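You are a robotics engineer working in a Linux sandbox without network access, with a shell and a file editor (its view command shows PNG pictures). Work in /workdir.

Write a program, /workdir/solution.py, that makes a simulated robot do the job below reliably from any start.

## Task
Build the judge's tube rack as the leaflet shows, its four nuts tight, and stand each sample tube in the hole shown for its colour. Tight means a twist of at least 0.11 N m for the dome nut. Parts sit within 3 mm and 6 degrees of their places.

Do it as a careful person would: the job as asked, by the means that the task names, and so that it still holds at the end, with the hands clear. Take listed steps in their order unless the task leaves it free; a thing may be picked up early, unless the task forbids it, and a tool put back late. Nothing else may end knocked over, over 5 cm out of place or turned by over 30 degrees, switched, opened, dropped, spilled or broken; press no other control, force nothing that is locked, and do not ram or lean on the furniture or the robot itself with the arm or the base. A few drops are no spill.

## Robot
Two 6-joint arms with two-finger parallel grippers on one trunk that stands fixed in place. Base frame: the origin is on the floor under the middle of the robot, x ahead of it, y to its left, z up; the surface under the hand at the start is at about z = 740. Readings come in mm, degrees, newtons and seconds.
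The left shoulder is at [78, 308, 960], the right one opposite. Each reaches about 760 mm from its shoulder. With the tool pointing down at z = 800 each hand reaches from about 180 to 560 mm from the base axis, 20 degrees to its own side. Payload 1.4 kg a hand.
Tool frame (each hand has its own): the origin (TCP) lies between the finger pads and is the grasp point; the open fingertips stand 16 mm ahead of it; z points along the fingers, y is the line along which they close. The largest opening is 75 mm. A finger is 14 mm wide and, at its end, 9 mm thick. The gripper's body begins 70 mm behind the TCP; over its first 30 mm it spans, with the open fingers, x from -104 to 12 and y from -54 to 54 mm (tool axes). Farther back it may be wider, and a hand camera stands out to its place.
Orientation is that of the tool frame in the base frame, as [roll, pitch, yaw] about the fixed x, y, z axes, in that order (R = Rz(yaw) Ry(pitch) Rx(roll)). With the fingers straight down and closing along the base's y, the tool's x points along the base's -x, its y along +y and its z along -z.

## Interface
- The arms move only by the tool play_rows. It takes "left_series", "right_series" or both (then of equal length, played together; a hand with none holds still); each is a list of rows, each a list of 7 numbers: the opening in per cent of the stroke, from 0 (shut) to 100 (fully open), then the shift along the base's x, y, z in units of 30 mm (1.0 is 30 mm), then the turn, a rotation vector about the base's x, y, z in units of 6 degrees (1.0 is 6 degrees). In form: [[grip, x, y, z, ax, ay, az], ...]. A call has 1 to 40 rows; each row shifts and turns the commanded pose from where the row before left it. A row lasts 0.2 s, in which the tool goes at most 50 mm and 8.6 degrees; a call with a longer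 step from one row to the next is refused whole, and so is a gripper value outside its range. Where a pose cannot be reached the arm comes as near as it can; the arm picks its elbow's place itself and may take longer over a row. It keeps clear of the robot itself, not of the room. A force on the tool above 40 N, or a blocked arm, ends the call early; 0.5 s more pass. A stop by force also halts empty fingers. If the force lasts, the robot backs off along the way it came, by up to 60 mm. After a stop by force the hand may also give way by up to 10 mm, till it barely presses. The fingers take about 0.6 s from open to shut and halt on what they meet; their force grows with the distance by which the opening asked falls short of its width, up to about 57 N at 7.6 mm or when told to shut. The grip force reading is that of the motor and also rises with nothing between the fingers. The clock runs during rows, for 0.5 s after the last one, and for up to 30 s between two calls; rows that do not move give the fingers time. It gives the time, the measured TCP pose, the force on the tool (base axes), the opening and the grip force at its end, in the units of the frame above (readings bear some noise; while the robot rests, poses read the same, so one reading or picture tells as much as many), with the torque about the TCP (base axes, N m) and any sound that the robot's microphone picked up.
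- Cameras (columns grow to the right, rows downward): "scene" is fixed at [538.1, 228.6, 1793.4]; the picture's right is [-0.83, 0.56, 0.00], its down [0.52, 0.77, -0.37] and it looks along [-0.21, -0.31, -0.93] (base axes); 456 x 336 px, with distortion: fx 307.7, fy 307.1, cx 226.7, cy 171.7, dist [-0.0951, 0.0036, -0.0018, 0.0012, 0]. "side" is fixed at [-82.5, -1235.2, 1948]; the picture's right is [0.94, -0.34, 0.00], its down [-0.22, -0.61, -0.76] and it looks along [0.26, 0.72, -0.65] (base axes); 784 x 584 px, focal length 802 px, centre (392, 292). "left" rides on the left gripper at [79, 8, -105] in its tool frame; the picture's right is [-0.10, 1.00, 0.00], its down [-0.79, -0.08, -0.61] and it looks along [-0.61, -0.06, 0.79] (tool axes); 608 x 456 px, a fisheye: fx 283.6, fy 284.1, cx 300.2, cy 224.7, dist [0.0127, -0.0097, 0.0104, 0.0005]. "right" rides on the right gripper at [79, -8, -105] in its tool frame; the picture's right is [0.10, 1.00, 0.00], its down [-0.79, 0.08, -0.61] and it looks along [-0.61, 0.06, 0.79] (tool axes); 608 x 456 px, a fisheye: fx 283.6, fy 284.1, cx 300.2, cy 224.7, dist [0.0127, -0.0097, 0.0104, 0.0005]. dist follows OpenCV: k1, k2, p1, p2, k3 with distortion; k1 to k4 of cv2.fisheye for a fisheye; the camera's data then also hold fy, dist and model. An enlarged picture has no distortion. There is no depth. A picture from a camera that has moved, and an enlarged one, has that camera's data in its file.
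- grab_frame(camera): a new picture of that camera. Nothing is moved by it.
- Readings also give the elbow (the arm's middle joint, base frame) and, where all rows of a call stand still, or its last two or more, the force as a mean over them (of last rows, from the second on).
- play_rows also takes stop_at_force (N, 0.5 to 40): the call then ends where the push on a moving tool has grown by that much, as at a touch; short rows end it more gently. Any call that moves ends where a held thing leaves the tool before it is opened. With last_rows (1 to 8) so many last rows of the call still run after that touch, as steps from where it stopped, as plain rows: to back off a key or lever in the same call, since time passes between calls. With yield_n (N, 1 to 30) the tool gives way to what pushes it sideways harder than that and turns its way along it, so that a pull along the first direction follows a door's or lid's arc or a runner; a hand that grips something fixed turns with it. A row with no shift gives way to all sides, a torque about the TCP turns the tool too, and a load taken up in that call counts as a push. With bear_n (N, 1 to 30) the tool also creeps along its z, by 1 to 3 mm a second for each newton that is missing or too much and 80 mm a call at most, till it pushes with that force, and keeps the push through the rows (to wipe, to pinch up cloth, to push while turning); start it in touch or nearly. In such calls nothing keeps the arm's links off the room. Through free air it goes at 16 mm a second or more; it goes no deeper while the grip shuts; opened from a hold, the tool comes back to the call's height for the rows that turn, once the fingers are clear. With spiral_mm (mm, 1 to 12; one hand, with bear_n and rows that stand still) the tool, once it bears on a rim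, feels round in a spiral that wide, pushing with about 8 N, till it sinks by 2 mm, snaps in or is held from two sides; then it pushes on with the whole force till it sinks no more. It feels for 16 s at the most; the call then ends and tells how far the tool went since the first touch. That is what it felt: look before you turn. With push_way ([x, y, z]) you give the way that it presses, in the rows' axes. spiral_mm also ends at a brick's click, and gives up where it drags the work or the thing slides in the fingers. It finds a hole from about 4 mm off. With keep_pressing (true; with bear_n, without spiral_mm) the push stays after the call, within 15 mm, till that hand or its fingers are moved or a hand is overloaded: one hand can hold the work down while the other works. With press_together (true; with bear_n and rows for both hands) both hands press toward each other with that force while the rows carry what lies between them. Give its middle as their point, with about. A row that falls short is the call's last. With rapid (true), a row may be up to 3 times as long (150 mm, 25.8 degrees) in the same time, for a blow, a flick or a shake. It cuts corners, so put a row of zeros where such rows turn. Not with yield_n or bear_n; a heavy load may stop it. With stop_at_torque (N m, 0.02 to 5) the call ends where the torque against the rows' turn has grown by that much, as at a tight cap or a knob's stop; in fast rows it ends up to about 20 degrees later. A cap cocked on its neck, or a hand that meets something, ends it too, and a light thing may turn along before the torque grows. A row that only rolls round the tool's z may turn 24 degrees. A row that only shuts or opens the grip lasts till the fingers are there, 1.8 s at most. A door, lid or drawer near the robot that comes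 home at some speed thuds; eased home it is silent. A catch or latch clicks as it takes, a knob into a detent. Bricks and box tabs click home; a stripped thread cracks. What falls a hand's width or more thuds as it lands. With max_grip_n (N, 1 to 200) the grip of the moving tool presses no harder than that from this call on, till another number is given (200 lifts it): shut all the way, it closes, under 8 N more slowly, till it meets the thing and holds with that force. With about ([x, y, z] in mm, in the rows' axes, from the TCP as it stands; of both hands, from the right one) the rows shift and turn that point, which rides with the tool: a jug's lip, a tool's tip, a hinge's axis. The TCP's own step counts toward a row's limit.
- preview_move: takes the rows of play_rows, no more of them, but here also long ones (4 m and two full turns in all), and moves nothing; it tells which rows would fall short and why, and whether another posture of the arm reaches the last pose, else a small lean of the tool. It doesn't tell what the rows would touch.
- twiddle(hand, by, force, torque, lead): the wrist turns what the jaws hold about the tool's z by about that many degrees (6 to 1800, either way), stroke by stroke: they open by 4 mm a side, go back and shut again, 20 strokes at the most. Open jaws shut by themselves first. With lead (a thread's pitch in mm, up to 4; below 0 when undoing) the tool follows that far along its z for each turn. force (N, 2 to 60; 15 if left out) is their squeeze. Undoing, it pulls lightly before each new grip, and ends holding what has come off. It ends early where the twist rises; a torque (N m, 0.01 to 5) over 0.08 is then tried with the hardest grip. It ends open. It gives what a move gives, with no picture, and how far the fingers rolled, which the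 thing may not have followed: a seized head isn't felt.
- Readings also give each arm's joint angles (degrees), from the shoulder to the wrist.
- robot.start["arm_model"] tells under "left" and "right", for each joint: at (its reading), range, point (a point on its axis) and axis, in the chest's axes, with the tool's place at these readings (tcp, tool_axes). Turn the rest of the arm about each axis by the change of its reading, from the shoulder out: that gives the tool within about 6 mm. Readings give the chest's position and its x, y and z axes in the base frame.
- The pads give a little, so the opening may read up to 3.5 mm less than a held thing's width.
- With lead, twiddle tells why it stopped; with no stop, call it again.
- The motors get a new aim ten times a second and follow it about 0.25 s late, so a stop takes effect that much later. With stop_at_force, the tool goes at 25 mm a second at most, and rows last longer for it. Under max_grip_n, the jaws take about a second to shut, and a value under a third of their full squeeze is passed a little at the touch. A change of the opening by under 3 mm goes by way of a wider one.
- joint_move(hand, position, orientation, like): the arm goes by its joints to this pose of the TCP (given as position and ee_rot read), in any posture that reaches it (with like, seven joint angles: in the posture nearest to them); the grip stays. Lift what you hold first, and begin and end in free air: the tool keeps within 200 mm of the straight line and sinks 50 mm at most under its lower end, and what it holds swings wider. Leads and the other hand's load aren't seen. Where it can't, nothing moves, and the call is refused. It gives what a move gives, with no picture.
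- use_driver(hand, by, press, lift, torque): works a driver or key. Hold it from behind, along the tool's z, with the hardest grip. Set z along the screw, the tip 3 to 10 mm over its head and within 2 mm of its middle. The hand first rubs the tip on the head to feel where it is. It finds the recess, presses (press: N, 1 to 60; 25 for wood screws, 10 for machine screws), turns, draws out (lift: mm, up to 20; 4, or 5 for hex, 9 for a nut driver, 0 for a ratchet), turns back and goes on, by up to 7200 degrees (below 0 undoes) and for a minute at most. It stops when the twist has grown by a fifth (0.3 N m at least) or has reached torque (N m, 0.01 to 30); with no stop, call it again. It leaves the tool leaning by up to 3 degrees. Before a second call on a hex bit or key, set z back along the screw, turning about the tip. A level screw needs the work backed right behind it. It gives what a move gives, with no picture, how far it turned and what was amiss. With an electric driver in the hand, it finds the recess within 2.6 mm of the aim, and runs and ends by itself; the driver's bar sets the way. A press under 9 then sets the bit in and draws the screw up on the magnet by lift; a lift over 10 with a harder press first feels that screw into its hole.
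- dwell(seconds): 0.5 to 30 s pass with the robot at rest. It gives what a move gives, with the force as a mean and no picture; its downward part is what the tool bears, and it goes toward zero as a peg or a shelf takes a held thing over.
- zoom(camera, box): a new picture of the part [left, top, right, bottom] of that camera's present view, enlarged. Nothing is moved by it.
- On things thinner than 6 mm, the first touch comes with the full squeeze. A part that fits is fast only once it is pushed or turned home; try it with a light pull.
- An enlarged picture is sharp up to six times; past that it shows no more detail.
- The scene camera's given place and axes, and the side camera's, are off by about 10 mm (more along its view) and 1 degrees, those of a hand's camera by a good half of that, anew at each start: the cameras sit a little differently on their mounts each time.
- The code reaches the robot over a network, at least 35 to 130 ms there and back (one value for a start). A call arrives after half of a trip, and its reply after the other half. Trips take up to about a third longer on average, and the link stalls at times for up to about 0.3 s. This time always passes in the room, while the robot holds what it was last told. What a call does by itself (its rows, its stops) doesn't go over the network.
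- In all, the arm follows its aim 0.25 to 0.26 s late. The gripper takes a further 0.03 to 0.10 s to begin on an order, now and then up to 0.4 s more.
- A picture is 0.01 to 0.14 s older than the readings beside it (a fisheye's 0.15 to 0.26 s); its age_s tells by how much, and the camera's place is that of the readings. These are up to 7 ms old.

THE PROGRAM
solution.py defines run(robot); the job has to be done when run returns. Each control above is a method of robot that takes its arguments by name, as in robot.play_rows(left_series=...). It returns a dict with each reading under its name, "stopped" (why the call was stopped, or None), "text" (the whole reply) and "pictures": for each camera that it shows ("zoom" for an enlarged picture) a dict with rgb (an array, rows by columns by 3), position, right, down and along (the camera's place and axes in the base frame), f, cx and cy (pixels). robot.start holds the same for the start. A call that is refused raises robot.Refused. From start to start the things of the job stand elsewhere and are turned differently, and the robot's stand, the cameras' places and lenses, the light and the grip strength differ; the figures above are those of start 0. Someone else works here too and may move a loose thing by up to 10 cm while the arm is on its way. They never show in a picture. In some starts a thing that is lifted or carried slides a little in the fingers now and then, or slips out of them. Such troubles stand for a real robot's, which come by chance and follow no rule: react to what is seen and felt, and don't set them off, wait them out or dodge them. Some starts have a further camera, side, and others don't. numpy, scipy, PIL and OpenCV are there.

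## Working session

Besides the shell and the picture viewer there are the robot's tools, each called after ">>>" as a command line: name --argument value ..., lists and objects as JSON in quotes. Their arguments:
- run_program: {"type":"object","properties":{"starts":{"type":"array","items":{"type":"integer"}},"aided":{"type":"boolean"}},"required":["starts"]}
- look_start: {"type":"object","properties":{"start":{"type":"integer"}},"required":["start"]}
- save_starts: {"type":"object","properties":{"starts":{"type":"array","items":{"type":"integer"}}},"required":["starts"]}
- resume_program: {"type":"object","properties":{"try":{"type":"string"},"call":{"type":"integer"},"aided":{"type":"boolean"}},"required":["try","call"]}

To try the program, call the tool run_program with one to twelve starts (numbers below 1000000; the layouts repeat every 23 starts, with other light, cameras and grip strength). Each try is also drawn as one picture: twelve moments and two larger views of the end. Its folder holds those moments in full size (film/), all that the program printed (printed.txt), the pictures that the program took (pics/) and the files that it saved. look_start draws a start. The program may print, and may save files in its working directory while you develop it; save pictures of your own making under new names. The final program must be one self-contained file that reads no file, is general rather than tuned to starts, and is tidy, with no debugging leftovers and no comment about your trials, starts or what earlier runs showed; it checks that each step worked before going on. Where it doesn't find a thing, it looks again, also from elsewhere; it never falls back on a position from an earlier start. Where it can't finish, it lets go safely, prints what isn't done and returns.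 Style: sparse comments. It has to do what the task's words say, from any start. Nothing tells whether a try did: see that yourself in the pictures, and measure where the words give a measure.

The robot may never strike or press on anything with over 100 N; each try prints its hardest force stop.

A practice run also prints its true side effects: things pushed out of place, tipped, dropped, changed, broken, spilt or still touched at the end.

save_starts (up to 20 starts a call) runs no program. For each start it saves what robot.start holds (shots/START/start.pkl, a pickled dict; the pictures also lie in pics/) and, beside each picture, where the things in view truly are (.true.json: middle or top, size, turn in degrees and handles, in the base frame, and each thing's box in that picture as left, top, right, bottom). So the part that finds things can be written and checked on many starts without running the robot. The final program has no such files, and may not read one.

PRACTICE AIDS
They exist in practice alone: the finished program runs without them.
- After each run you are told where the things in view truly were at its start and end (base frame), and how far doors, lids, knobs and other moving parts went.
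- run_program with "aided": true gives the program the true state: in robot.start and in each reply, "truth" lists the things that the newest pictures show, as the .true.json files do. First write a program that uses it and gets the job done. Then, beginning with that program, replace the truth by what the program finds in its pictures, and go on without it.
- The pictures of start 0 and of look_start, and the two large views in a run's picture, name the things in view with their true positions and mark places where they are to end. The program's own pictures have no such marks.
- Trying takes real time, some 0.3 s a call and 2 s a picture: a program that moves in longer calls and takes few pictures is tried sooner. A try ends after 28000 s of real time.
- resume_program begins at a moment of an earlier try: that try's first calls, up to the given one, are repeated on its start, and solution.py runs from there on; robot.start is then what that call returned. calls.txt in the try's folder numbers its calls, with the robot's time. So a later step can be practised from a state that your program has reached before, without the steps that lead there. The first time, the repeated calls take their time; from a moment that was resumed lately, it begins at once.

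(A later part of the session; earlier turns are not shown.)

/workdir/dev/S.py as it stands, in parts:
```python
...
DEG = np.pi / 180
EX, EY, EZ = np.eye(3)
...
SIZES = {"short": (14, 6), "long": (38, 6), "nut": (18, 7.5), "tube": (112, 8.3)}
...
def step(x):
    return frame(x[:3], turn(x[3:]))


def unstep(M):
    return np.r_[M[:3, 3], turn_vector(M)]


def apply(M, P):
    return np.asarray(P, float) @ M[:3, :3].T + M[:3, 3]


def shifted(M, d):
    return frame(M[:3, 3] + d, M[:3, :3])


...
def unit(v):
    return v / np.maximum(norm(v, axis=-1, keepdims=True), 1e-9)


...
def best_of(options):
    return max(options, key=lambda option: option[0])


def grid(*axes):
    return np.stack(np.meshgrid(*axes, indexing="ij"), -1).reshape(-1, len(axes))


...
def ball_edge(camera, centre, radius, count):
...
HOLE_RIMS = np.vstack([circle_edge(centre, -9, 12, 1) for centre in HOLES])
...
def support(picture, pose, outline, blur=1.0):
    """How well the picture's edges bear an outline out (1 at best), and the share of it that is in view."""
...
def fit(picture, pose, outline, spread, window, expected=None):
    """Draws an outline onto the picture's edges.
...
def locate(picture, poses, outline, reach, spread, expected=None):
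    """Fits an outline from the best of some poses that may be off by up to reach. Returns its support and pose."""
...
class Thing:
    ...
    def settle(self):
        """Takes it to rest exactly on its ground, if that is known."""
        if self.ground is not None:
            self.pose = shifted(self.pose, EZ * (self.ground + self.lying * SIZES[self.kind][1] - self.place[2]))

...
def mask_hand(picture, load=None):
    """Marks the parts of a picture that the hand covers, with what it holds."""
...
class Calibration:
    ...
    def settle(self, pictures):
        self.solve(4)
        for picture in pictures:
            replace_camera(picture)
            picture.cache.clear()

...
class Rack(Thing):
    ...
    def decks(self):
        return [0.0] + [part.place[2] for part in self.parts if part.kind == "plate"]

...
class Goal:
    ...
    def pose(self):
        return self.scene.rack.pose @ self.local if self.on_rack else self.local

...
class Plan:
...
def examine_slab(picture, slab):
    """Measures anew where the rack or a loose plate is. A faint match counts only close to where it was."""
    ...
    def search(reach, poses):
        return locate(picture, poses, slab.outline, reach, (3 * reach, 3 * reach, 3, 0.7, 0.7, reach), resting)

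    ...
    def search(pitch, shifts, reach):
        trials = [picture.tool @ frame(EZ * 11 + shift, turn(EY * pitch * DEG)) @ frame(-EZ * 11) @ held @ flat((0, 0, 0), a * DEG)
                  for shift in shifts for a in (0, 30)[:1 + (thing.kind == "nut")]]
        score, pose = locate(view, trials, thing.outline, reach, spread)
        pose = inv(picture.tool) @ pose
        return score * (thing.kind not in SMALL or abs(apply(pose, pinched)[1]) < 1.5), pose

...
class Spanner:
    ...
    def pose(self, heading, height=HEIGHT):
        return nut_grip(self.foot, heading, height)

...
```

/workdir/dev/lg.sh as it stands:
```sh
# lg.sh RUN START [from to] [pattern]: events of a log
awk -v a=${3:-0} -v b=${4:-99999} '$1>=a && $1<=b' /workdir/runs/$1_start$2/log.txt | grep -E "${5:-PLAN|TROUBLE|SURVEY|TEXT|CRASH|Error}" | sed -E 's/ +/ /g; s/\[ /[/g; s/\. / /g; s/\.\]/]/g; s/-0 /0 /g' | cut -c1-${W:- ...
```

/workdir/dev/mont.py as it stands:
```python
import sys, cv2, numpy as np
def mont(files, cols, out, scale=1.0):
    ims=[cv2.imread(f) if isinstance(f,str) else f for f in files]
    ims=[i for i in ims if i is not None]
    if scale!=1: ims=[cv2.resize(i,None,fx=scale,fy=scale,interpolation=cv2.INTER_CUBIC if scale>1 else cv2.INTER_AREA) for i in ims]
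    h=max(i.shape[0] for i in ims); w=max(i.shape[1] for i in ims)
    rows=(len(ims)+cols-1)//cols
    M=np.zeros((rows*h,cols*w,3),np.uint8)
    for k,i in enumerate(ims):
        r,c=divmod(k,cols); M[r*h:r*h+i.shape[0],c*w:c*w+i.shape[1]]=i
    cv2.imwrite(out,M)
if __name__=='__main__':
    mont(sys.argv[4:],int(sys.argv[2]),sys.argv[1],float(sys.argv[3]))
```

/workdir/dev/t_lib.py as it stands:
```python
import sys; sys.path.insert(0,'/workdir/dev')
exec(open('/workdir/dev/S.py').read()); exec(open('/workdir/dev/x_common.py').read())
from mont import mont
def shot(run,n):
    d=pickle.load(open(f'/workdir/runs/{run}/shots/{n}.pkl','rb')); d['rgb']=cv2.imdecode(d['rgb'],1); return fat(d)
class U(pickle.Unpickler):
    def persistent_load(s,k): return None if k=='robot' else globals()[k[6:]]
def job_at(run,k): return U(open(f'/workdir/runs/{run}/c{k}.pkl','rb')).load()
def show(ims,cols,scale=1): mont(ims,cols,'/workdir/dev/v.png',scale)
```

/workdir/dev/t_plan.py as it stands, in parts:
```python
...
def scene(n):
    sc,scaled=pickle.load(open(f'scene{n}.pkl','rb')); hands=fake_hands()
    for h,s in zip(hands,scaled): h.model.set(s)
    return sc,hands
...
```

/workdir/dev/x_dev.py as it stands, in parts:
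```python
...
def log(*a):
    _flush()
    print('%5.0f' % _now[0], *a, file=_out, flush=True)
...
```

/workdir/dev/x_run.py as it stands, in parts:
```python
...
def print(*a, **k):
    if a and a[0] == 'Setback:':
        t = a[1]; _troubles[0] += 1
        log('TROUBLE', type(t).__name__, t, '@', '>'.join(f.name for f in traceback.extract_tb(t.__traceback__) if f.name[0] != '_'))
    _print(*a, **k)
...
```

```bash
cd /workdir && for s in 141 151 154; do echo "== $s"; W=110 bash dev/lg.sh 044 $s 0 9999 "PLAN|TROUBLE" | tail -22; done; echo == 140; W=110 bash dev/lg.sh 044 140 0 9999 "PLAN (plate|short)|TROUBLE|PECK plate|ISON plate|AIM plate"
```

```text
== 141
 157 PLAN base [405 -147 751] right lean 30 cost 3.5 -> [370 -115 751] drop 0
 206 PLAN short [322 5 740] right lean 0 cost 0.0 -> rack [-63 -19 0] drop 0
 250 PLAN short [377 51 740] right lean 12 cost 1.2 -> rack [-63 19 0] drop 15
 292 PLAN short [318 116 740] right lean 0 cost 0.2 -> rack [63 -19 0] drop 0
 302 PLAN short [587 216 740] left lean 15 cost 1.1 -> rack [63 -19 0] drop 0
 503 TROUBLE Lost no short is to be had @ work>advance>add>search_for
 707 TROUBLE Lost no short is to be had @ work>advance>add>search_for
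 924 TROUBLE Lost no short is to be had @ work>advance>add>search_for
 1149 TROUBLE Lost no short is to be had @ work>advance>add>search_for
 1376 TROUBLE Lost no short is to be had @ work>advance>add>search_for
== 151
 1441 PLAN drag long lying [745 37 746] left lean 54
 1510 PLAN drag long lying [749 37 746] left lean 54
 1580 PLAN drag long lying [749 37 746] left lean 56
 1647 PLAN drag long lying [743 37 746] left lean 54
 1716 PLAN drag long lying [747 34 746] left lean 54
 1790 PLAN drag long lying [749 34 746] left lean 56
 1790 TROUBLE Lost a long cannot be brought to its place @ work>advance>add>move
 1941 PLAN drag long lying [748 36 746] left lean 54
 2014 PLAN drag long lying [749 34 746] left lean 56
 2089 PLAN drag long lying [749 46 746] left lean 64
 2154 PLAN long lying [747 48 746] left lean 35 cost 7.0 -> rack [63 19 18] drop 0
 2253 PLAN long [355 -41 769] right lean 12 cost 0.9 -> rack [63 19 18] drop 0
 2295 PLAN plate [660 -24 758] right lean 45 cost 4.1 -> rack [0 0 60] drop 0
 2302 PLAN plate [640 -20 754] right lean 45 cost 3.2 -> rack [0 0 60] drop 0
 2323 TROUBLE Trouble the fingers met something on their way down @ work>advance>add>move>pick>reach_for
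 2324 PLAN plate [638 -19 755] left lean 45 cost 3.9 -> rack [0 0 60] drop 0
 2353 TROUBLE Trouble the fingers met something on their way down @ work>advance>add>move>pick>reach_for
 2355 PLAN plate [647 -15 757] right lean 45 cost 4.5 -> rack [0 0 60] drop 0
 2371 PLAN plate [645 9 758] right lean 45 cost 4.5 -> rack [0 0 60] drop 0
 2377 TROUBLE Lost no plate is to be had @ work>advance>add>search_for
 2486 PLAN plate [647 13 758] left lean 45 cost 6.3 -> rack [0 0 60] drop 0
 2523 TROUBLE Lost no plate is to be had @ work>advance>add>search_for
== 154
 282 PLAN short [646 274 740] left lean 36 cost 3.6 -> [355 0 740] drop 0
 322 PLAN short [356 1 740] right lean 0 cost 0.3 -> rack [63 -19 0] drop 0
 376 PLAN short [486 255 748] left lean 0 cost 3.7 -> [355 0 740] drop 0
 416 PLAN short [356 -2 740] right lean 12 cost 0.8 -> rack [-63 19 0] drop 0
 468 PLAN short [474 396 748] left lean 0 cost 3.6 -> [355 0 740] drop 0
 507 PLAN short [354 0 740] right lean 12 cost 0.7 -> rack [63 19 0] drop 0
 568 PLAN plate [586 87 758] right lean 45 cost 4.7 -> rack [0 0 18] drop 0
 640 PLAN long [412 60 740] right lean 12 cost 0.1 -> rack [-63 -19 18] drop 0
 702 PLAN long [329 180 740] right lean 25 cost 0.3 -> rack [63 -19 18] drop 0
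 750 PLAN long [396 128 740] right lean 25 cost 0.7 -> rack [-63 19 18] drop 0
 797 PLAN long [605 311 740] left lean 25 cost 3.5 -> [355 0 740] drop 0
 836 PLAN long [353 1 740] right lean 12 cost 0.7 -> rack [63 19 18] drop 0
 890 PLAN plate [676 76 758] left lean 45 cost 9.2 -> [400 90 744] drop 4
 938 TROUBLE Lost no plate is to be had @ work>advance>add>search_for
 1044 PLAN plate [400 92 744] right lean 30 cost 1.4 -> rack [0 0 60] drop 0
 1081 TROUBLE Lost no plate is to be had @ work>advance>add>search_for
 1186 PLAN plate [400 92 744] right lean 15 cost 2.1 -> rack [0 0 60] drop 0
 1223 TROUBLE Lost no plate is to be had @ work>advance>add>search_for
 1328 PLAN plate [400 92 744] right lean 30 cost 2.4 -> rack [0 0 60] drop 0
 1365 TROUBLE Lost no plate is to be had @ work>advance>add>search_for
 1471 PLAN plate [401 92 744] right lean 0 cost 2.5 -> rack [0 0 60] drop 0
 1509 TROUBLE Lost no plate is to be had @ work>advance>add>search_for
== 140
 216 PLAN short [520 362 748] left lean 0 cost 0.4 -> rack [-63 -19 0] drop 0
 273 PLAN short [342 8 740] left lean 0 cost 0.2 -> rack [63 -19 0] drop 0
 311 TROUBLE Trouble the short does not sit well in the fingers @ work>advance>add>move>thread_on>seek>hover>m
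 331 PLAN short [338 -29 740] left lean 0 cost 0.2 -> rack [63 -19 0] drop 0
 357 TROUBLE Trouble the short does not sit well in the fingers @ work>advance>add>move>thread_on>seek>hover>m
 378 PLAN short [338 -31 740] left lean 0 cost 0.2 -> rack [63 -19 0] drop 0
 428 PLAN short [549 96 740] left lean 15 cost 0.9 -> rack [-63 19 0] drop 0
 474 PLAN short [659 156 740] left lean 36 cost 3.7 -> [340 -30 740] drop 0
 517 PLAN short [340 -30 740] left lean 0 cost 0.5 -> rack [63 19 0] drop 0
 564 PLAN plate [561 -16 758] right lean 45 cost 1.3 -> rack [0 0 18] drop 0
 607 AIM plate lacking 0.9 slid 0.1 along -0.5 rayz -0.16 [0 0 0]
 614 PECK plate -7.8 aside 0.7
 615 ISON plate True height -12.0 tilt 0.0 off 1.1
 842 PLAN plate [650 -37 758] left lean 45 cost 4.4 -> rack [0 0 60] drop 0
 882 AIM plate lacking 1.0 slid 0.7 along -0.0 rayz -0.20 [0 0 0]
 887 PECK plate -1.8 aside 2.8
 893 PECK plate -1.2 aside 4.4
 910 AIM plate lacking 1.5 slid 0.9 along -0.2 rayz -0.20 [0 0 0]
 916 PECK plate -0.5 aside 5.9
 933 AIM plate lacking 1.3 slid 0.7 along -0.2 rayz -0.18 [0 0 0]
 937 PECK plate -1.1 aside 8.7
 956 AIM plate lacking 1.1 slid 0.5 along -0.1 rayz -0.20 [0 0 0]
 962 PECK plate -1.3 aside 7.7
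 982 AIM plate lacking 0.5 slid 0.5 along 0.0 rayz -0.21 [0 0 0]
 988 PECK plate -2.3 aside 6.2
 990 TROUBLE Trouble the plate does not go in @ work>advance>add>move>thread_on>seek
 1008 PLAN plate [645 -36 756] right lean 45 cost 5.1 -> rack [0 0 60] drop 0
 1024 PLAN plate [651 -35 757] right lean 45 cost 4.2 -> rack [0 0 60] drop 0
 1060 AIM plate lacking -0.3 slid 1.2 along -0.0 rayz -0.19 [0 0 0]
 1067 PECK plate -3.0 aside 0.4
 1074 PECK plate -3.8 aside 0.7
 1081 PECK plate -0.5 aside 5.4
 1099 AIM plate lacking -0.4 slid 1.2 along -0.4 rayz -0.19 [0 0 0]
 1106 PECK plate -3.0 aside 2.5
 1113 PECK plate -1.9 aside 8.6
 1133 AIM plate lacking -0.5 slid 1.4 along -0.2 rayz -0.19 [0 0 0]
 1139 PECK plate -0.9 aside 5.3
 1158 AIM plate lacking -0.3 slid 1.5 along -0.9 rayz -0.18 [0 0 0]
 1164 PECK plate -0.1 aside 4.2
 1184 AIM plate lacking -0.6 slid 1.4 along -0.5 rayz -0.20 [0 0 0]
 1189 PECK plate -1.3 aside 6.0
 1190 TROUBLE Trouble the plate does not go in @ work>advance>add>move>thread_on>seek
 1209 PLAN plate [649 -34 756] right lean 45 cost 5.2 -> rack [0 0 60] drop 0
 1244 AIM plate lacking -0.3 slid 0.3 along -0.8 rayz -0.17 [0 0 0]
 1250 PECK plate -8.6 aside 0.8
 1252 ISON plate True height -11.7 tilt 0.5 off 4.3
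```

```bash
cd /workdir && echo 141; W=150 bash dev/lg.sh 044 141 290 304 "fit|PLAN"; echo 151; W=170 bash dev/lg.sh 044 151 2290 2380 "fit|PLAN"; W=170 bash dev/lg.sh 044 151 1441 1510 "fit|PLAN|drag"|cut -c1-130; echo 152; W=150 bash dev/lg.sh 044 152 1500 1625 "PLAN|search_part|TROUBLE"| cut -c1-130; echo 154; W=150 bash dev/lg.sh 044 154 925 1085 "PLAN|examine_slab|TROUBLE"; echo 156;  W=190 bash dev/lg.sh 044 156 1600 2622 "PLAN|examine_slab|TROUBLE|PECK|examine_seat" | cut -c1-150
```

```text
141
 292 fit015 thread_on.examine_seat pic40 0.73 [-0.5 1.1 -0.8 0.2 -0.1 0 ] 
 292 PLAN short [318 116 740] right lean 0 cost 0.2 -> rack [63 -19 0] drop 0
 302 fit016 examine_part.search_part pic41 0.60 [0 -0.1 0.3 0 0 0 ] 60 31 54 56 51 48 47 51 33 33 35 46 46 41 28 36
 302 PLAN short [587 216 740] left lean 15 cost 1.1 -> rack [63 -19 0] drop 0
151
 2295 fit141 thread_on.examine_seat pic236 0.77 [1.5 0.1 -0.6 0.3 -0.9 0 ] 
 2295 PLAN plate [660 -24 758] right lean 45 cost 4.1 -> rack [0 0 60] drop 0
 2302 fit142 examine_slab.search pic237 0.57 [2.3 20.6 -3.8 0 1.2 -3.4] 17 17 18 16 17 52 52 57 45 52 51 29 32 30
 2302 PLAN plate [640 -20 754] right lean 45 cost 3.2 -> rack [0 0 60] drop 0
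 2313 fit143 examine_slab.search pic238 0.56 [1.4 1.4 0.6 -0.1 0.3 2.1] 55 55 55 56 51 55 56 50 31 27 31 38 36 42
 2317 fit144 reach_for.examine_again pic239 0.53 [-1 -1.4 -0.9 0 -0.1 0 ] 
 2324 PLAN plate [638 -19 755] left lean 45 cost 3.9 -> rack [0 0 60] drop 0
 2344 fit145 examine_slab.search pic240 0.57 [4.4 -8.4 2 -0.3 0.3 0.3] 57 37 57 37 57 57 43 57 43 28 31 37 24 36
 2347 fit146 reach_for.examine_again pic241 0.53 [-0.6 -1.2 0.7 0 -0.1 0 ] 
 2355 PLAN plate [647 -15 757] right lean 45 cost 4.5 -> rack [0 0 60] drop 0
 2371 fit147 examine_slab.search pic242 0.80 [24.2 4.5 0.9 1 -0.3 0.1] 56 56 56 56 56 52 80 57 50 36 29 31 31 53
 2371 PLAN plate [645 9 758] right lean 45 cost 4.5 -> rack [0 0 60] drop 0
 2377 fit148 examine_slab.search pic243 0.85 [3.8 -1.1 -2.2 0.1 0.2 -0.5] 85 85 85 85 85
 1441 fit089 examine_part.search_part pic161 0.68 [-0.6 -2.1 0.6 0 0 -1.7] 48 40 45 56 68 48 40 40 39 31 39 41 35 32 34 45
 1441 PLAN drag long lying [745 37 746] left lean 54
 1461 l move.drag [730.4 42.3 803.7] lag [-0.7 -0.2 -2.7] F [3 0 -0] M 0.04 0.02 0.02 yaw -111 op 30.2 
 1470 fit090 examine_part.search_part pic162 0.81 [1 0.2 -0.6 0 0 -3.6] 66 56 46 81 81 62 32 35 33 25 16 12 19 19
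 1473 l drag.fingers [735.2 43.7 794.7] lag [0.9 -1 0.1] F [-5 1 0] M 0.0 0.02 -0.01 yaw -111 op 0.0 
 1478 l drag.line [738.2 43 765.7] lag [3.4 -1.7 5.3] F [-8 3 4] M -0.01 -0.09 0.0 yaw -111 op 0.0 
 1480 l drag.line [716.6 86.7 758 ] lag [-1.7 0 -2.4] F [6 -2 -2] M 0.02 0.05 0.05 yaw -110 op 0.0 
 1488 fit091 examine_part.search_part pic163 0.36 [1.8 1.2 0 0 0 -0.3] 12 18 16 36 32 34 18 21 18 14 17 13 14 15 12 29
 1499 fit092 examine_part.search_part pic164 0.50 [-1.2 1 -0.1 0 0 -0.8] 44 38 33 50 44 43 33 27 30 30 23 33 34 25 26 41
 1510 fit093 examine_part.search_part pic165 0.81 [3.8 -1.7 -2.2 0 0 0.3] 67 52 55 75 81 50 56 54 50 38 44 48 41 19
 1510 PLAN drag long lying [749 37 746] left lean 54
152
 1605 fit105 examine_part.search_part pic119 0.78 [-0.4 -0.7 -0.1 0 0 -6.5] 60 30 78 77 50
 1620 fit106 examine_part.search_part pic120 0.30 [-0.6 -1.5 0 0 0 1.2] 17 14 16 16 15 16 21 22 30 23 21 18 15 19 17 14
 1620 TROUBLE Lost no nut is to be had @ work>advance>add>search_for
154
 938 fit084 examine_slab.search pic100 0.94 [1.8 1.5 -0.6 0 -0.2 -0.3] 94 94 94 94 94
 938 TROUBLE Lost no plate is to be had @ work>advance>add>search_for
 1044 PLAN plate [400 92 744] right lean 30 cost 1.4 -> rack [0 0 60] drop 0
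 1081 fit085 examine_slab.search pic129 0.88 [-0.9 -0.4 -0.8 0.3 -0.2 -1.2] 88 88 88 88 88
 1081 TROUBLE Lost no plate is to be had @ work>advance>add>search_for
156
 1603 PLAN nut [344 12 740] left lean 0 cost 0.2 -> rack [63 19 60] drop 0
 1631 fit110 examine_slab.search pic149 0.42 [-13.6 -6.2 -0.7 0 -0.5 -0.2] 26 25 25 31 24 42 22 30 35 28 17 8 7 8
 1631 TROUBLE Lost the base is not where it was @ work>advance>add>move>thread_on>seek>hover>examine_slab
 1744 PLAN nut [339 14 740] left lean 0 cost 0.6 -> rack [63 19 60] drop 0
 1803 fit114 examine_slab.search pic179 0.77 [0.8 -0.1 -2.5 0.7 -0.1 0.7] 77 77 77 43 71
 1810 PECK nut -2.5 aside 1.5
 1817 PECK nut -5.2 aside 1.0
 1824 fit117 thread_on.examine_seat pic181 0.62 [-1.6 1.8 5.3 0.1 0.5 21.6] 
 1828 fit118 examine_slab.search pic182 0.80 [0.3 1.3 -3 1 0.1 0.5] 80 80 80 49 80
 1831 fit119 screw_down.examine_seat pic183 0.85 [-0.8 1 5.5 -2.2 -2.3 19 ] 
 2027 fit120 examine_slab.search pic184 0.43 [-0.5 5.9 -1.5 0 0 5.5] 30 25 30 25 30 42 43 43 25 9 16 43 31 31
 2027 TROUBLE Lost the base is not where it was @ work>advance>screw_down>examine>examine_slab
 2123 PLAN tube green [295 -141 746] left lean 25 cost 0.7 -> rack [0 14 0] drop 1
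 2179 fit123 examine_slab.search pic213 0.92 [0.2 1.2 -3.5 0.1 0.5 -0.5] 92 92 92 92 92
 2186 PECK tube -8.3 aside 0.3
 2192 fit125 thread_on.examine_seat pic215 0.93 [-0.1 0.9 0.8 -0.3 0 0 ] 
 2192 PLAN tube green [354 -226 746] right lean 36 cost 1.4 -> rack [0 -14 0] drop 1
 2228 fit128 examine_slab.search pic218 0.77 [0.5 1 -1.4 -0.4 -0.1 0.5] 77 77 77 77 75
 2234 PECK tube -8.7 aside 0.0
 2240 fit130 thread_on.examine_seat pic220 0.91 [-1.2 -1 -0.4 0.9 -1.1 0 ] 
 2240 PLAN tube red [299 -184 746] left lean 25 cost 0.9 -> rack [32 14 0] drop 6
 2280 fit133 examine_slab.search pic223 0.73 [6.5 -0.6 -3.3 0.3 0.4 -0.2] 73 73 73 73 73
 2284 fit135 examine_slab.search pic225 0.74 [-0.1 0.2 -3.7 0.3 0.2 0.3] 74 74 74 74 74
 2292 PECK tube -11.1 aside 1.3
 2298 fit137 thread_on.examine_seat pic227 0.94 [-1.7 0.6 0.7 -0.1 -0.6 0 ] 
 2298 PLAN tube yellow [345 -136 746] left lean 25 cost 1.2 -> rack [32 -14 0] drop 12
 2327 fit140 examine_slab.search pic230 0.75 [5.2 11.7 0 0 0 6.5] 45 30 45 33 45 73 55 75 15 10 25 37 32 39
 2334 fit142 examine_slab.search pic232 0.70 [-0.4 1.1 -2.7 -0.1 0.2 0.2] 70 70 70 69 70
 2340 PECK tube -2.5 aside 8.1
 2347 PECK tube -3.8 aside 6.4
 2354 PECK tube -5.0 aside 2.4
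 2361 PECK tube -5.1 aside 1.6
 2369 PECK tube -6.2 aside 2.3
 2384 fit144 thread_on.examine_seat pic234 0.09 [1.1 -2 0.3 0.9 0.5 0 ] 
 2390 fit145 examine_slab.search pic235 0.41 [-19.6 -8.4 -0.4 0 0 -0.4] -3 2 -7 1 -7 26 41 21 37 5 28 31 30 28 -3 2
 2390 TROUBLE Lost the base is not where it was @ work>advance>confirm>examine_slab
 2523 fit146 examine_slab.search pic264 0.26 [-18.7 -15.4 0.4 0 -0.1 -15.7] 18 21 17 23 16 16 5 23 26 9 17 16 7 19 18 21
 2523 TROUBLE Lost the base is not where it was @ work>advance>confirm>examine_slab
```

```bash
cd /workdir/dev && sed -i 's/^run=.*//;' /dev/null; cat t_z.py | head -20; python3 t_z.py 044 4 400 141:f016 151:f142,f143,f147,f090 152:f105 156:f110,f120,f140,f142,234,f145; grep -n "PLAN\|search_part" ../runs/044_start152/log.txt | tail -22 | cut -c1-150 | head -12
```

```text
"""t_z.py RUN cols size START:items  (square crops)"""
import pickle,cv2,sys,numpy as np
from mont import mont
ims=[]; S=int(sys.argv[3])
for a in sys.argv[4:]:
    s,ns=a.split(':'); run=f'{sys.argv[1]}_start{s}'
    for n in ns.split(','):
        im=cv2.imread(f'../runs/{run}/fits/{int(n[1:]):03d}.jpg') if n[0]=='f' else cv2.imdecode(pickle.load(open(f'../runs/{run}/shots/{n}.pkl','rb'))['rgb'],1)[:,:,::-1].copy()
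        h,w=im.shape[:2]; im=im[:,(w-h)//2:(w+h)//2] if w>h else im
        im=cv2.resize(im,(S,S),interpolation=cv2.INTER_AREA)
        cv2.putText(im,s+':'+n,(5,15),0,.5,(0,255,255),1); ims.append(im)
mont(ims,int(sys.argv[2]),'/workdir/dev/v.png',1)
578: 1040  fit084 examine_part.search_part pic100 0.83 [-0.3  0.8  0.1 -0.  -0.  -0. ] 67 57 83 63 62
689: 1297 PLAN nut   [634.  94. 740.] left lean 36  cost 3.6 ->  [265.   0. 740.] drop 0
694: 1316  fit093 examine_part.search_part pic108 0.79 [-0.3 -0.5 -0.4  0.   0.  -5.8] 51 27 79 77 63
712: 1342  fit095 examine_part.search_part pic110 0.81 [-0.3  1.1  0.3 -0.   0.   2.6] 55 39 81 81 67
715: 1342 PLAN nut   [264.   3. 740.] left lean 12  cost 0.2 -> rack [-63. -19.  60.] drop 0
718: 1352  fit096 examine_part.search_part pic111 0.87 [ 0.3  0.6  1.1  0.  -0.   2.8] 56 24 87 78 67
813: 1605  fit105 examine_part.search_part pic119 0.78 [-0.4 -0.7 -0.1  0.   0.  -6.5] 60 30 78 77 50
820: 1620  fit106 examine_part.search_part pic120 0.30 [-0.6 -1.5 -0.  -0.  -0.   1.2] 17 14 16 16 15 16 21 22 30 23 21 18 15 19 17 14
866: 1768  fit107 examine_part.search_part pic149 0.56 [  1.6  -0.8   0.1   0.    0.  -11.5] 31 22 24 25 25 43 32 33 35 30 33 56 56 29 44 45
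871: 1780  fit108 examine_part.search_part pic150 0.55 [-2.5 -1.2 -0.3  0.   0.  -4.7] 38 30 21 32 19 30 38 30 31 28 30 32 52 53 30 53
878: 1800  fit109 examine_part.search_part pic151 0.57 [ 0.3  0.8  0.  -0.  -0.   4.2] 31 25 46 43 40 56 41 57 35 40 48 38 31 33 26 32
883: 1814  fit110 examine_part.search_part pic152 0.55 [-0.2 -0.5 -0.1 -0.  -0.  -0.6] 28 26 46 46 39 51 45 49 40 49 55 29 40 33 18 34sed: couldn't edit /dev/null: not a regular file
```

View /workdir/dev/v.png

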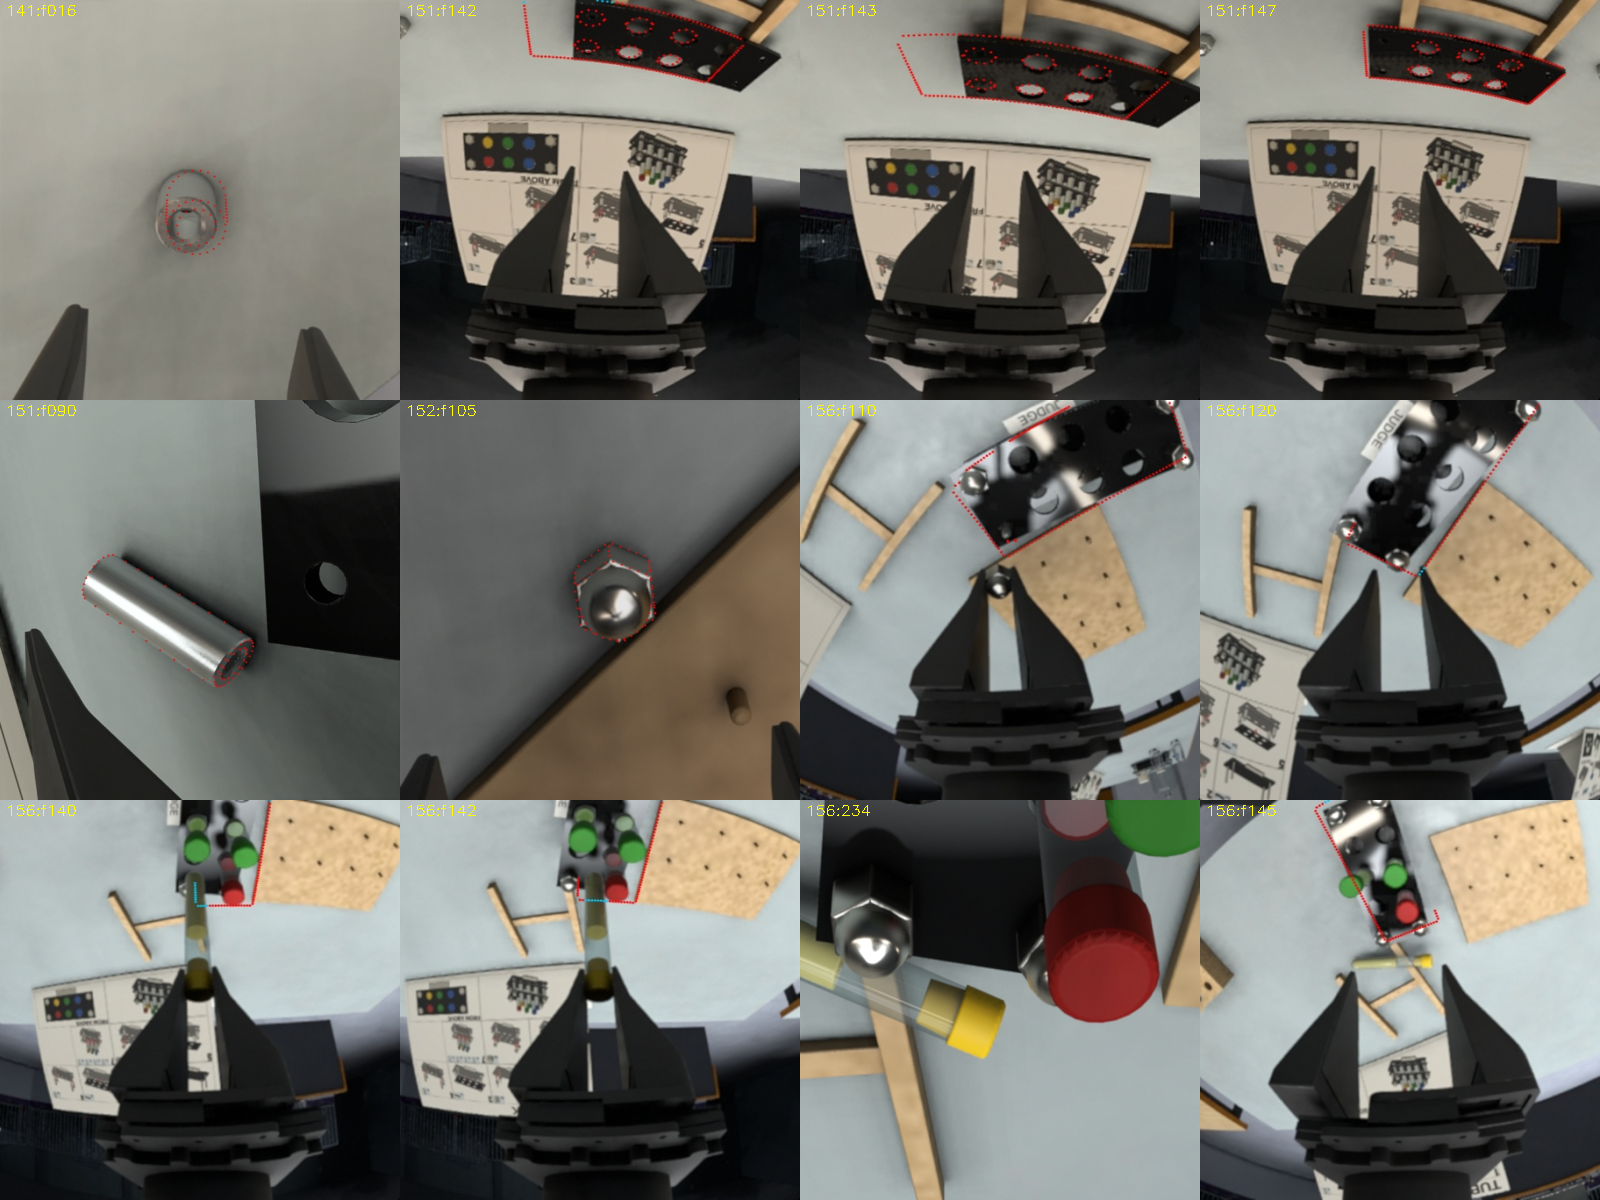

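```bash
cd /workdir && W=200 bash dev/lg.sh 044 152 2225 2256 "." | cut -c1-170 | head -14; W=100 bash dev/lg.sh 044 152 1590 1625 "STEP"; W=100 bash dev/lg.sh 044 141 290 304 "STEP";  W=100 bash dev/lg.sh 044 156 1600 2622 "STEP"; python3 - <<'E'
import glob,re,collections
v=collections.defaultdict(list)
for f in sorted(glob.glob('/workdir/runs/04[14]*/log.txt')):
    kind=None
    for l in open(f):
        m=re.search(r'PLAN (\w+)',l)
        if m: kind=m.group(1); first=True
        m=re.search(r'examine_slab.search pic\d+ (\S+) \[(.*)\]',l)
        if m and kind:
            d=[float(x) for x in m.group(2).split()]; far=(d[0]**2+d[1]**2)**.5>8 or abs(d[5])>3.5
            key=(kind+('_pick' if first and kind=='plate' else ''),far); first=False
            v[key].append(round(float(m.group(1))*100))
for k in sorted(v): s=sorted(v[k]); print(k,len(s),s[:22],'med',s[len(s)//2])
E
cd dev; python3 t_z.py 044 3 450 156:f146,f133,f123
```

```text
 2232 r glide.line [333.7 -141.5 901.8] lag [-0.6 -0.5 -1.9] F [0 1 -2] M 0.05 -0.01 -0.01 yaw -119 op 50.0 
 2237 r go.travel [269.9 -469.2 988.3] lag [-0.2 0.8 -1.7] F [1 -1 -1] M 0.0 -0.01 0.03 yaw 151 op 50.0 
 2243 l go.travel [751.2 209.4 838.6] lag [0.3 -0.1 -1.2] F [0 0 1] M -0.01 -0.01 -0.06 yaw 180 op 50.4 
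 2244 l inspect.view [751.2 209.4 838.4] lag [0.3 -0.1 -1.3] F [-1 1 1] M 0.03 0.04 -0.04 yaw 180 op 50.4 
 2244 fit120 examine_part.search_part pic214 0.22 [-0.1 -0.1 0 0 0 0 ] 22 14 17 13 14 17 16 16 20 20 20 13 13 12 12 12
 2244 CHECKPOINT c46 time 2243.6 cpu 530
 2244 STEP 46 calls 1029 parts 13 wall 4353
 2244 TROUBLE Lost no nut is to be had @ work>advance>add>search_for
 2254 l glide.line [753 209.1 857.2] lag [1.8 -0.3 -1.2] F [-5 1 1] M -0.04 0.0 -0.01 yaw 180 op 50.4 
 2254 CHECKPOINT c47 time 2253.8 cpu 532
 2254 STEP 47 calls 1030 parts 13 wall 4363
 2255 l glide.line [754.8 208.6 866.5] lag [1.4 -0.2 -0.9] F [-2 0 1] M -0.02 -0.06 0.01 yaw 180 op 50.4 
 2255 TROUBLE Trouble there is no clear way @ work>advance>look_over>survey>park>go>travel
 2255 TROUBLE Trouble a pose is out of reach @ work>recover>rise>glide>joints
 1590 STEP 24 calls 769 parts 13 wall 3320
 1605 STEP 25 calls 776 parts 13 wall 3336
 1620 STEP 26 calls 783 parts 13 wall 3360
 292 STEP 7 calls 158 parts 2 wall 687
 302 STEP 8 calls 162 parts 2 wall 713
 1603 STEP 25 calls 812 parts 13 wall 3610
 1651 STEP 26 calls 842 parts 13 wall 3678
 1744 STEP 27 calls 901 parts 13 wall 3878
 1824 STEP 28 calls 937 parts 14 wall 4002
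 2031 STEP 29 calls 1010 parts 14 wall 4622
 2123 STEP 30 calls 1069 parts 14 wall 4802
 2192 STEP 31 calls 1098 parts 15 wall 4892
 2240 STEP 32 calls 1127 parts 16 wall 4974
 2298 STEP 33 calls 1164 parts 17 wall 5063
 2384 STEP 34 calls 1223 parts 18 wall 5245
 2398 STEP 35 calls 1228 parts 18 wall 5266
 2495 STEP 36 calls 1291 parts 18 wall 5434
 2531 STEP 37 calls 1296 parts 18 wall 5469
 2622 STEP 38 calls 1355 parts 18 wall 5622
('base', False) 19 [83, 84, 85, 85, 86, 87, 88, 88, 88, 88, 89, 89, 89, 89, 89, 89, 89, 90, 91] med 88
('base', True) 16 [71, 75, 83, 84, 85, 85, 88, 88, 88, 88, 88, 88, 88, 89, 89, 91] med 88
('long', False) 97 [45, 46, 56, 59, 66, 66, 71, 71, 72, 73, 73, 73, 74, 74, 75, 75, 76, 76, 77, 77, 77, 78] med 84
('long', True) 3 [43, 52, 54] med 52
('nut', False) 191 [43, 51, 60, 64, 64, 64, 65, 66, 66, 66, 66, 67, 68, 70, 70, 70, 71, 72, 73, 73, 73, 73] med 85
('nut', True) 7 [42, 43, 56, 60, 60, 67, 77] med 60
('plate', False) 86 [47, 53, 58, 63, 63, 65, 66, 66, 66, 67, 67, 68, 68, 68, 69, 69, 69, 70, 70, 71, 72, 72] med 79
('plate', True) 4 [45, 64, 65, 67] med 65
('plate_pick', False) 62 [56, 75, 76, 76, 77, 77, 78, 78, 79, 80, 80, 81, 82, 82, 82, 83, 83, 83, 83, 83, 84, 84] med 87
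('plate_pick', True) 4 [57, 57, 80, 89] med 80
('short', False) 101 [79, 79, 80, 81, 82, 82, 82, 82, 82, 82, 82, 83, 83, 83, 83, 83, 83, 84, 84, 84, 84, 84] med 87
('short', True) 2 [88, 90] med 90
('tube', False) 80 [45, 50, 50, 50, 53, 54, 56, 57, 57, 58, 58, 58, 60, 60, 60, 61, 61, 61, 62, 62, 63, 64] med 72
('tube', True) 7 [26, 41, 47, 65, 65, 67, 75] med 65
```

View /workdir/dev/v.png

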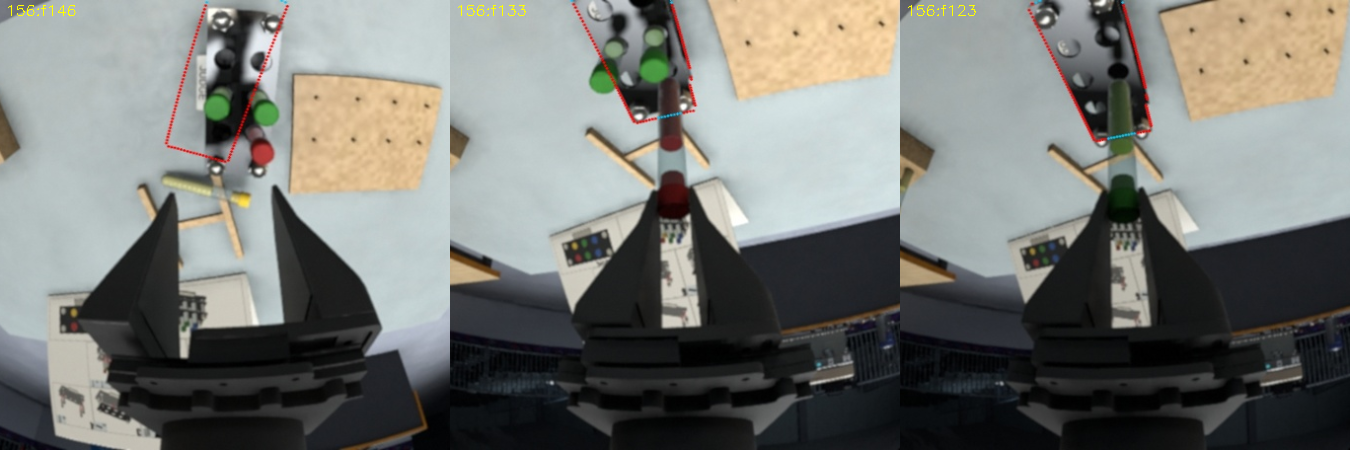

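```bash
cd /workdir/dev && cat > t_rk.py <<'E'
from t_lib import *
import glob,re
def cases():
    for f in sorted(glob.glob('/workdir/runs/04[14]*/log.txt')):
        run=f.split('/')[-2]; k=None; kind=None; first=True
        for l in open(f):
            m=re.search(r'STEP (\d+) .*parts (\d+)',l)
            if m: k=int(m.group(1)); n=int(m.group(2)); kind=None; first=True
            m=re.search(r'PLAN (\w+)',l)
            if m: kind=m.group(1)
            m=re.search(r'fit(\d+) examine_slab.search pic(\d+) (\S+) \[(.*)\]',l)
            if m and n>=5 and kind!='plate' and first:
                first=False; d=np.array([float(x) for x in m.group(4).split()])
                yield run,k,kind,int(m.group(2)),float(m.group(3)),d,int(m.group(1))
def load(run,k,kind,n):
    job=job_at(run,k); rack=job.scene.rack; rack.settle(); p=shot(run,n); ld=None
    if kind in ('tube','long'):
        pad=apply(p.tool,EZ*11); L,r=SIZES[kind]
        ld=apply(inv(p.tool),pad+grid((-r,r),(-r,r),(10,10-L)))
    return rack,mask_hand(p,ld)
def glossy(rack):
    def outline(camera):
        rows=rack.outline(camera); top=rack.decks[-1]
        rows[rows[:,2]==top,9]=0
        rims=HOLE_RIMS+np.r_[0,0,top,np.zeros(6),-1]
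        rims=rims[unit(camera-rims[:,:3])[:,2]>0.5]
        domes=[ball_edge(camera,p.place+EZ*10.5,7,16) for p in rack.parts if p.kind=='nut']
        return np.vstack([rows]+[rims]*HR+domes*DM)
    return outline
if __name__=='__main__':
    for run,k,kind,n,sc,d,fn in cases():
        far=norm(d[:2])>8 or abs(d[5])>3.5
        if sc>0.64 and not far: continue
        rack,p=load(run,k,kind,n); resting=rack.pose; deeper=unit(rack.place-p.pose[:3,3]); out=[]
        for HR,DM,ol in ((0,0,rack.outline),(0,0,glossy(rack)),(0,1,glossy(rack)),(1,1,glossy(rack))):
            s,q=best_of(locate(p,[shifted(resting,deeper*z)],ol,6,(12,12,3,.7,.7,4),resting) for z in (0,-4,4,-9,9))
            u=unstep(inv(resting)@q); out.append('%2.0f(%3.0f,%3.0f,%2.0f)'%(100*s,u[0],u[1],u[5]/DEG))
        q=resting@step(d*(1,1,1,DEG,DEG,DEG))
        print(run[1:3]+run[-3:],'f%d'%fn,(kind or '-')[0],'log %2.0f(%3.0f,%3.0f,%2.0f) sh%2.0f|'%(100*sc,d[0],d[1],d[5],100*support(p,q,rack.outline)[1]),*out)
E
time python3 t_rk.py
```

```text
41117 f55 - log 45( 12, -1,-4) sh92| 41( -8,  3, 0) 48(  9, -1, 0) 48(  9, -1, 0) 39(  9, -1, 1)
41120 f107 - log 60( 11, -1,-0) sh57| 52( -0, -1,-1) 79( -0, -1,-1) 80( -2, -1,-1) 73( -0, -0,-0)
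41120 f111 - log 60( 12,  0,-0) sh58| 58( -0,  0,-0) 84( -0,  0,-0) 75( -0,  0,-0) 73( -0, -0,-0)
41120 f158 t log 64(  1, -2,-1) sh74| 64(  1, -2,-1) 83(  0, -2,-1) 78(  1, -3,-1) 73(  0, -3,-1)
41120 f168 t log 65( 11, -1,-0) sh60| 66( 11, -1,-0) 72( -3, -1,-0) 72( -3, -1,-0) 63( -4, -1,-0)
41120 f173 t log 57( -4,  1, 0) sh92| 57( -4,  1, 0) 74( -4,  1, 0) 72( -4,  1, 0) 71( -4,  1, 0)
41125 f90 - log 64(  1, -1,-0) sh78| 64(  1, -1,-0) 81(  1, -1,-0) 74(  3, -2,-0) 75(  1, -1,-0)
41125 f119 t log 65( 11, -0,-0) sh65| 63( -7, -0,-0) 67(  1, -0,-0) 67( -1, -0,-0) 64(  0, -0,-0)
41125 f129 t log 54( -1, -1, 0) sh84| 55( -1, -1, 0) 72( -1, -1, 0) 70( -1, -1, 0) 67( -1, -1, 0)
41132 f119 t log 58(  7,  2,-0) sh71| 55( -0,  2,-0) 83( -0,  2,-0) 75( -0,  2,-0) 70( -0,  2,-0)
41132 f125 t log 58(  1,  2,-0) sh74| 56(  1,  2,-0) 84(  1,  2,-0) 75(  0,  2,-0) 70(  1,  2,-0)
41132 f130 t log 57( -2, -2,-0) sh67| 47( -2, -2, 0) 65( -2, -2,-0) 65( -2, -2,-0) 64( -2, -2,-0)
41132 f135 t log 64( -1, -0,-0) sh75| 67(  2, -0,-0) 73(  2, -0,-0) 72(  2, -0,-0) 66(  2, -0,-0)
41132 f140 t log 61(  2, -0, 1) sh90| 60(  2, -0, 1) 75(  2, -0, 1) 70(  2, -0, 0) 66(  2, -0, 0)
41136 f103 - log 64(  7, -1,-0) sh73| 63( -1, -0,-0) 82( -1, -0,-0) 73( -1, -0,-0) 74( -1, -1, 0)
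41136 f117 - log 64( -6,  1, 0) sh100| 64( -6,  1, 0) 82( -6,  1, 0) 71( -6,  0, 0) 71( -7,  1, 0)
41136 f143 t log 62( -0,  0, 0) sh91| 62( -0,  0, 0) 76( -0,  0, 0) 71( -0,  0,-0) 68( -0,  0,-0)
41137 f133 t log 61( -1,  3, 2) sh75| 48( -3,  1, 0) 85(  0,  1, 0) 82(  0,  1, 0) 73(  0,  1, 0)
41137 f138 t log 50(  1,  4, 2) sh87| 50(  1,  4, 2) 73(  1, -1,-2) 70(  1, -1,-2) 66(  1, -1,-2)
41137 f143 t log 67( -0, -6,-4) sh80| 68(  0, -6,-4) 75( -0, -6,-4) 73(  0, -7,-4) 70(  0, -7,-4)
44139 f103 - log 67(  9, -2,-0) sh59| 67(  3,  2,-0) 82(  3,  2,-0) 77(  3,  2,-0) 77(  3,  2,-0)
44139 f122 - log 51( -7,  2, 0) sh64| 51( -7,  2, 1) 78( -0,  2, 0) 73( -0,  2, 0) 73( -0,  2, 0)
44139 f152 t log 61(  1, -0, 0) sh91| 61(  1, -1, 0) 76(  1, -1, 0) 71(  1, -1,-0) 70(  1, -1,-0)
44140 f151 - log 43(  1,  3,-1) sh71| 43(  1,  3,-1) 77( -1,  3,-1) 74( -1,  3,-1) 77( -1,  3,-1)
44140 f190 t log 60(  0,  1,-1) sh65| 59(  0,  1,-1) 74(  0,  1,-1) 75(  1,  1,-1) 69(  0,  1,-1)
44144 f47 l log 46( -2,  1,-2) sh32| 43(-10,  9, 2) 67( -2,  2,-0) 67( -2,  2,-0) 71( -2,  3, 1)
44144 f136 t log 45( -4, -1,-1) sh85| 43( -2, -1,-1) 83(  1, -0,-0) 79(  1, -0,-0) 76(  0, -0,-0)
44144 f141 t log 50(  2,  0, 1) sh88| 50(  2,  0, 1) 84(  3,  1, 1) 81(  3,  1, 1) 74(  3,  1, 1)
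44146 f168 t log 47(  5, 11,11) sh60| 47(  2, -0,-0) 74(  2, -0,-0) 74(  2, -0,-0) 60(  2, -0,-0)
44146 f173 t log 58( -3,  1, 0) sh93| 58( -3,  1, 0) 75( -3,  1, 0) 69( -3,  1, 0) 69( -3,  1, 0)
44150 f167 t log 60(  0,  2,-2) sh83| 47( -0,  3, 1) 76(  0, -0,-0) 74(  0, -0,-0) 72(  0, -0,-0)
44150 f177 t log 64(  0,  0,-0) sh89| 66(  0,  0,-0) 78(  0,  0,-0) 74(  0,  0,-0) 72(  0,  0,-0)
44150 f182 t log 53( -0,  0, 0) sh91| 56( -1,  0, 0) 71( -1,  0, 0) 69( -0,  0, 0) 69( -0,  1,-0)
44151 f55 l log 54( -7, -0,-14) sh26| 35( -9, -3,-4) 37( -9, -3,-4) 37( -9, -3,-4) 25( -4, -4,-1)
44151 f124 l log 45(  2, -0,-0) sh85| 42(  2, -0,-0) 66(  1, -0,-0) 66(  1, -0,-0) 74(  1, -0, 0)
44152 f53 l log 56( -1, -0, 1) sh78| 56( -1, -0, 1) 74( -1, -0, 1) 74( -1, -0, 1) 79( -1, -0, 1)
44156 f35 l log 43(  2, -9, 7) sh64| 39(  0, -1, 0) 78(  0, -1, 0) 78(  0, -1, 0) 74(  0, -1, 0)
44156 f110 n log 42(-14, -6,-0) sh83| 44(  1, -7, 0) 45(  1, -7, 0) 43(  0, -7, 0) 31(  1, -7, 0)
44156 f140 t log 75(  5, 12, 6) sh52| 45( -6, -0,-0) 59(  3,  8, 0) 45( -7, -0,-0) 50( -6, -0,-0)
44156 f145 - log 41(-20, -8,-0) sh81|  4(  3, -8,-1) 49(  5, -6,-0) 38(  4, -7,-0) 35(  4, -7,-0)
44156 f146 - log 26(-19,-15,-16) sh81| 23( -5,  7,-0) 72(  1,  1,-0) 67(  0,  1, 0) 66(  1,  1, 0)
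44157 f81 n log 60(  1, -0,-0) sh88| 63(  1, -1,-0) 83( -0,  1,-0) 83( -0,  1,-0) 84( -0,  1,-0)
44157 f132 t log 62(  1,  1,-0) sh55| 63(  1,  1,-0) 68(  1,  1,-0) 66(  1,  1,-0) 61(  1,  1,-0)
44157 f142 t log 56( -0,  0, 0) sh92| 58( -0,  0, 0) 71( -0,  0, 0) 71( -0,  1, 0) 69( -2,  0,-0)
real	2m39.237s
user	2m35.095s
sys	0m1.668s
```

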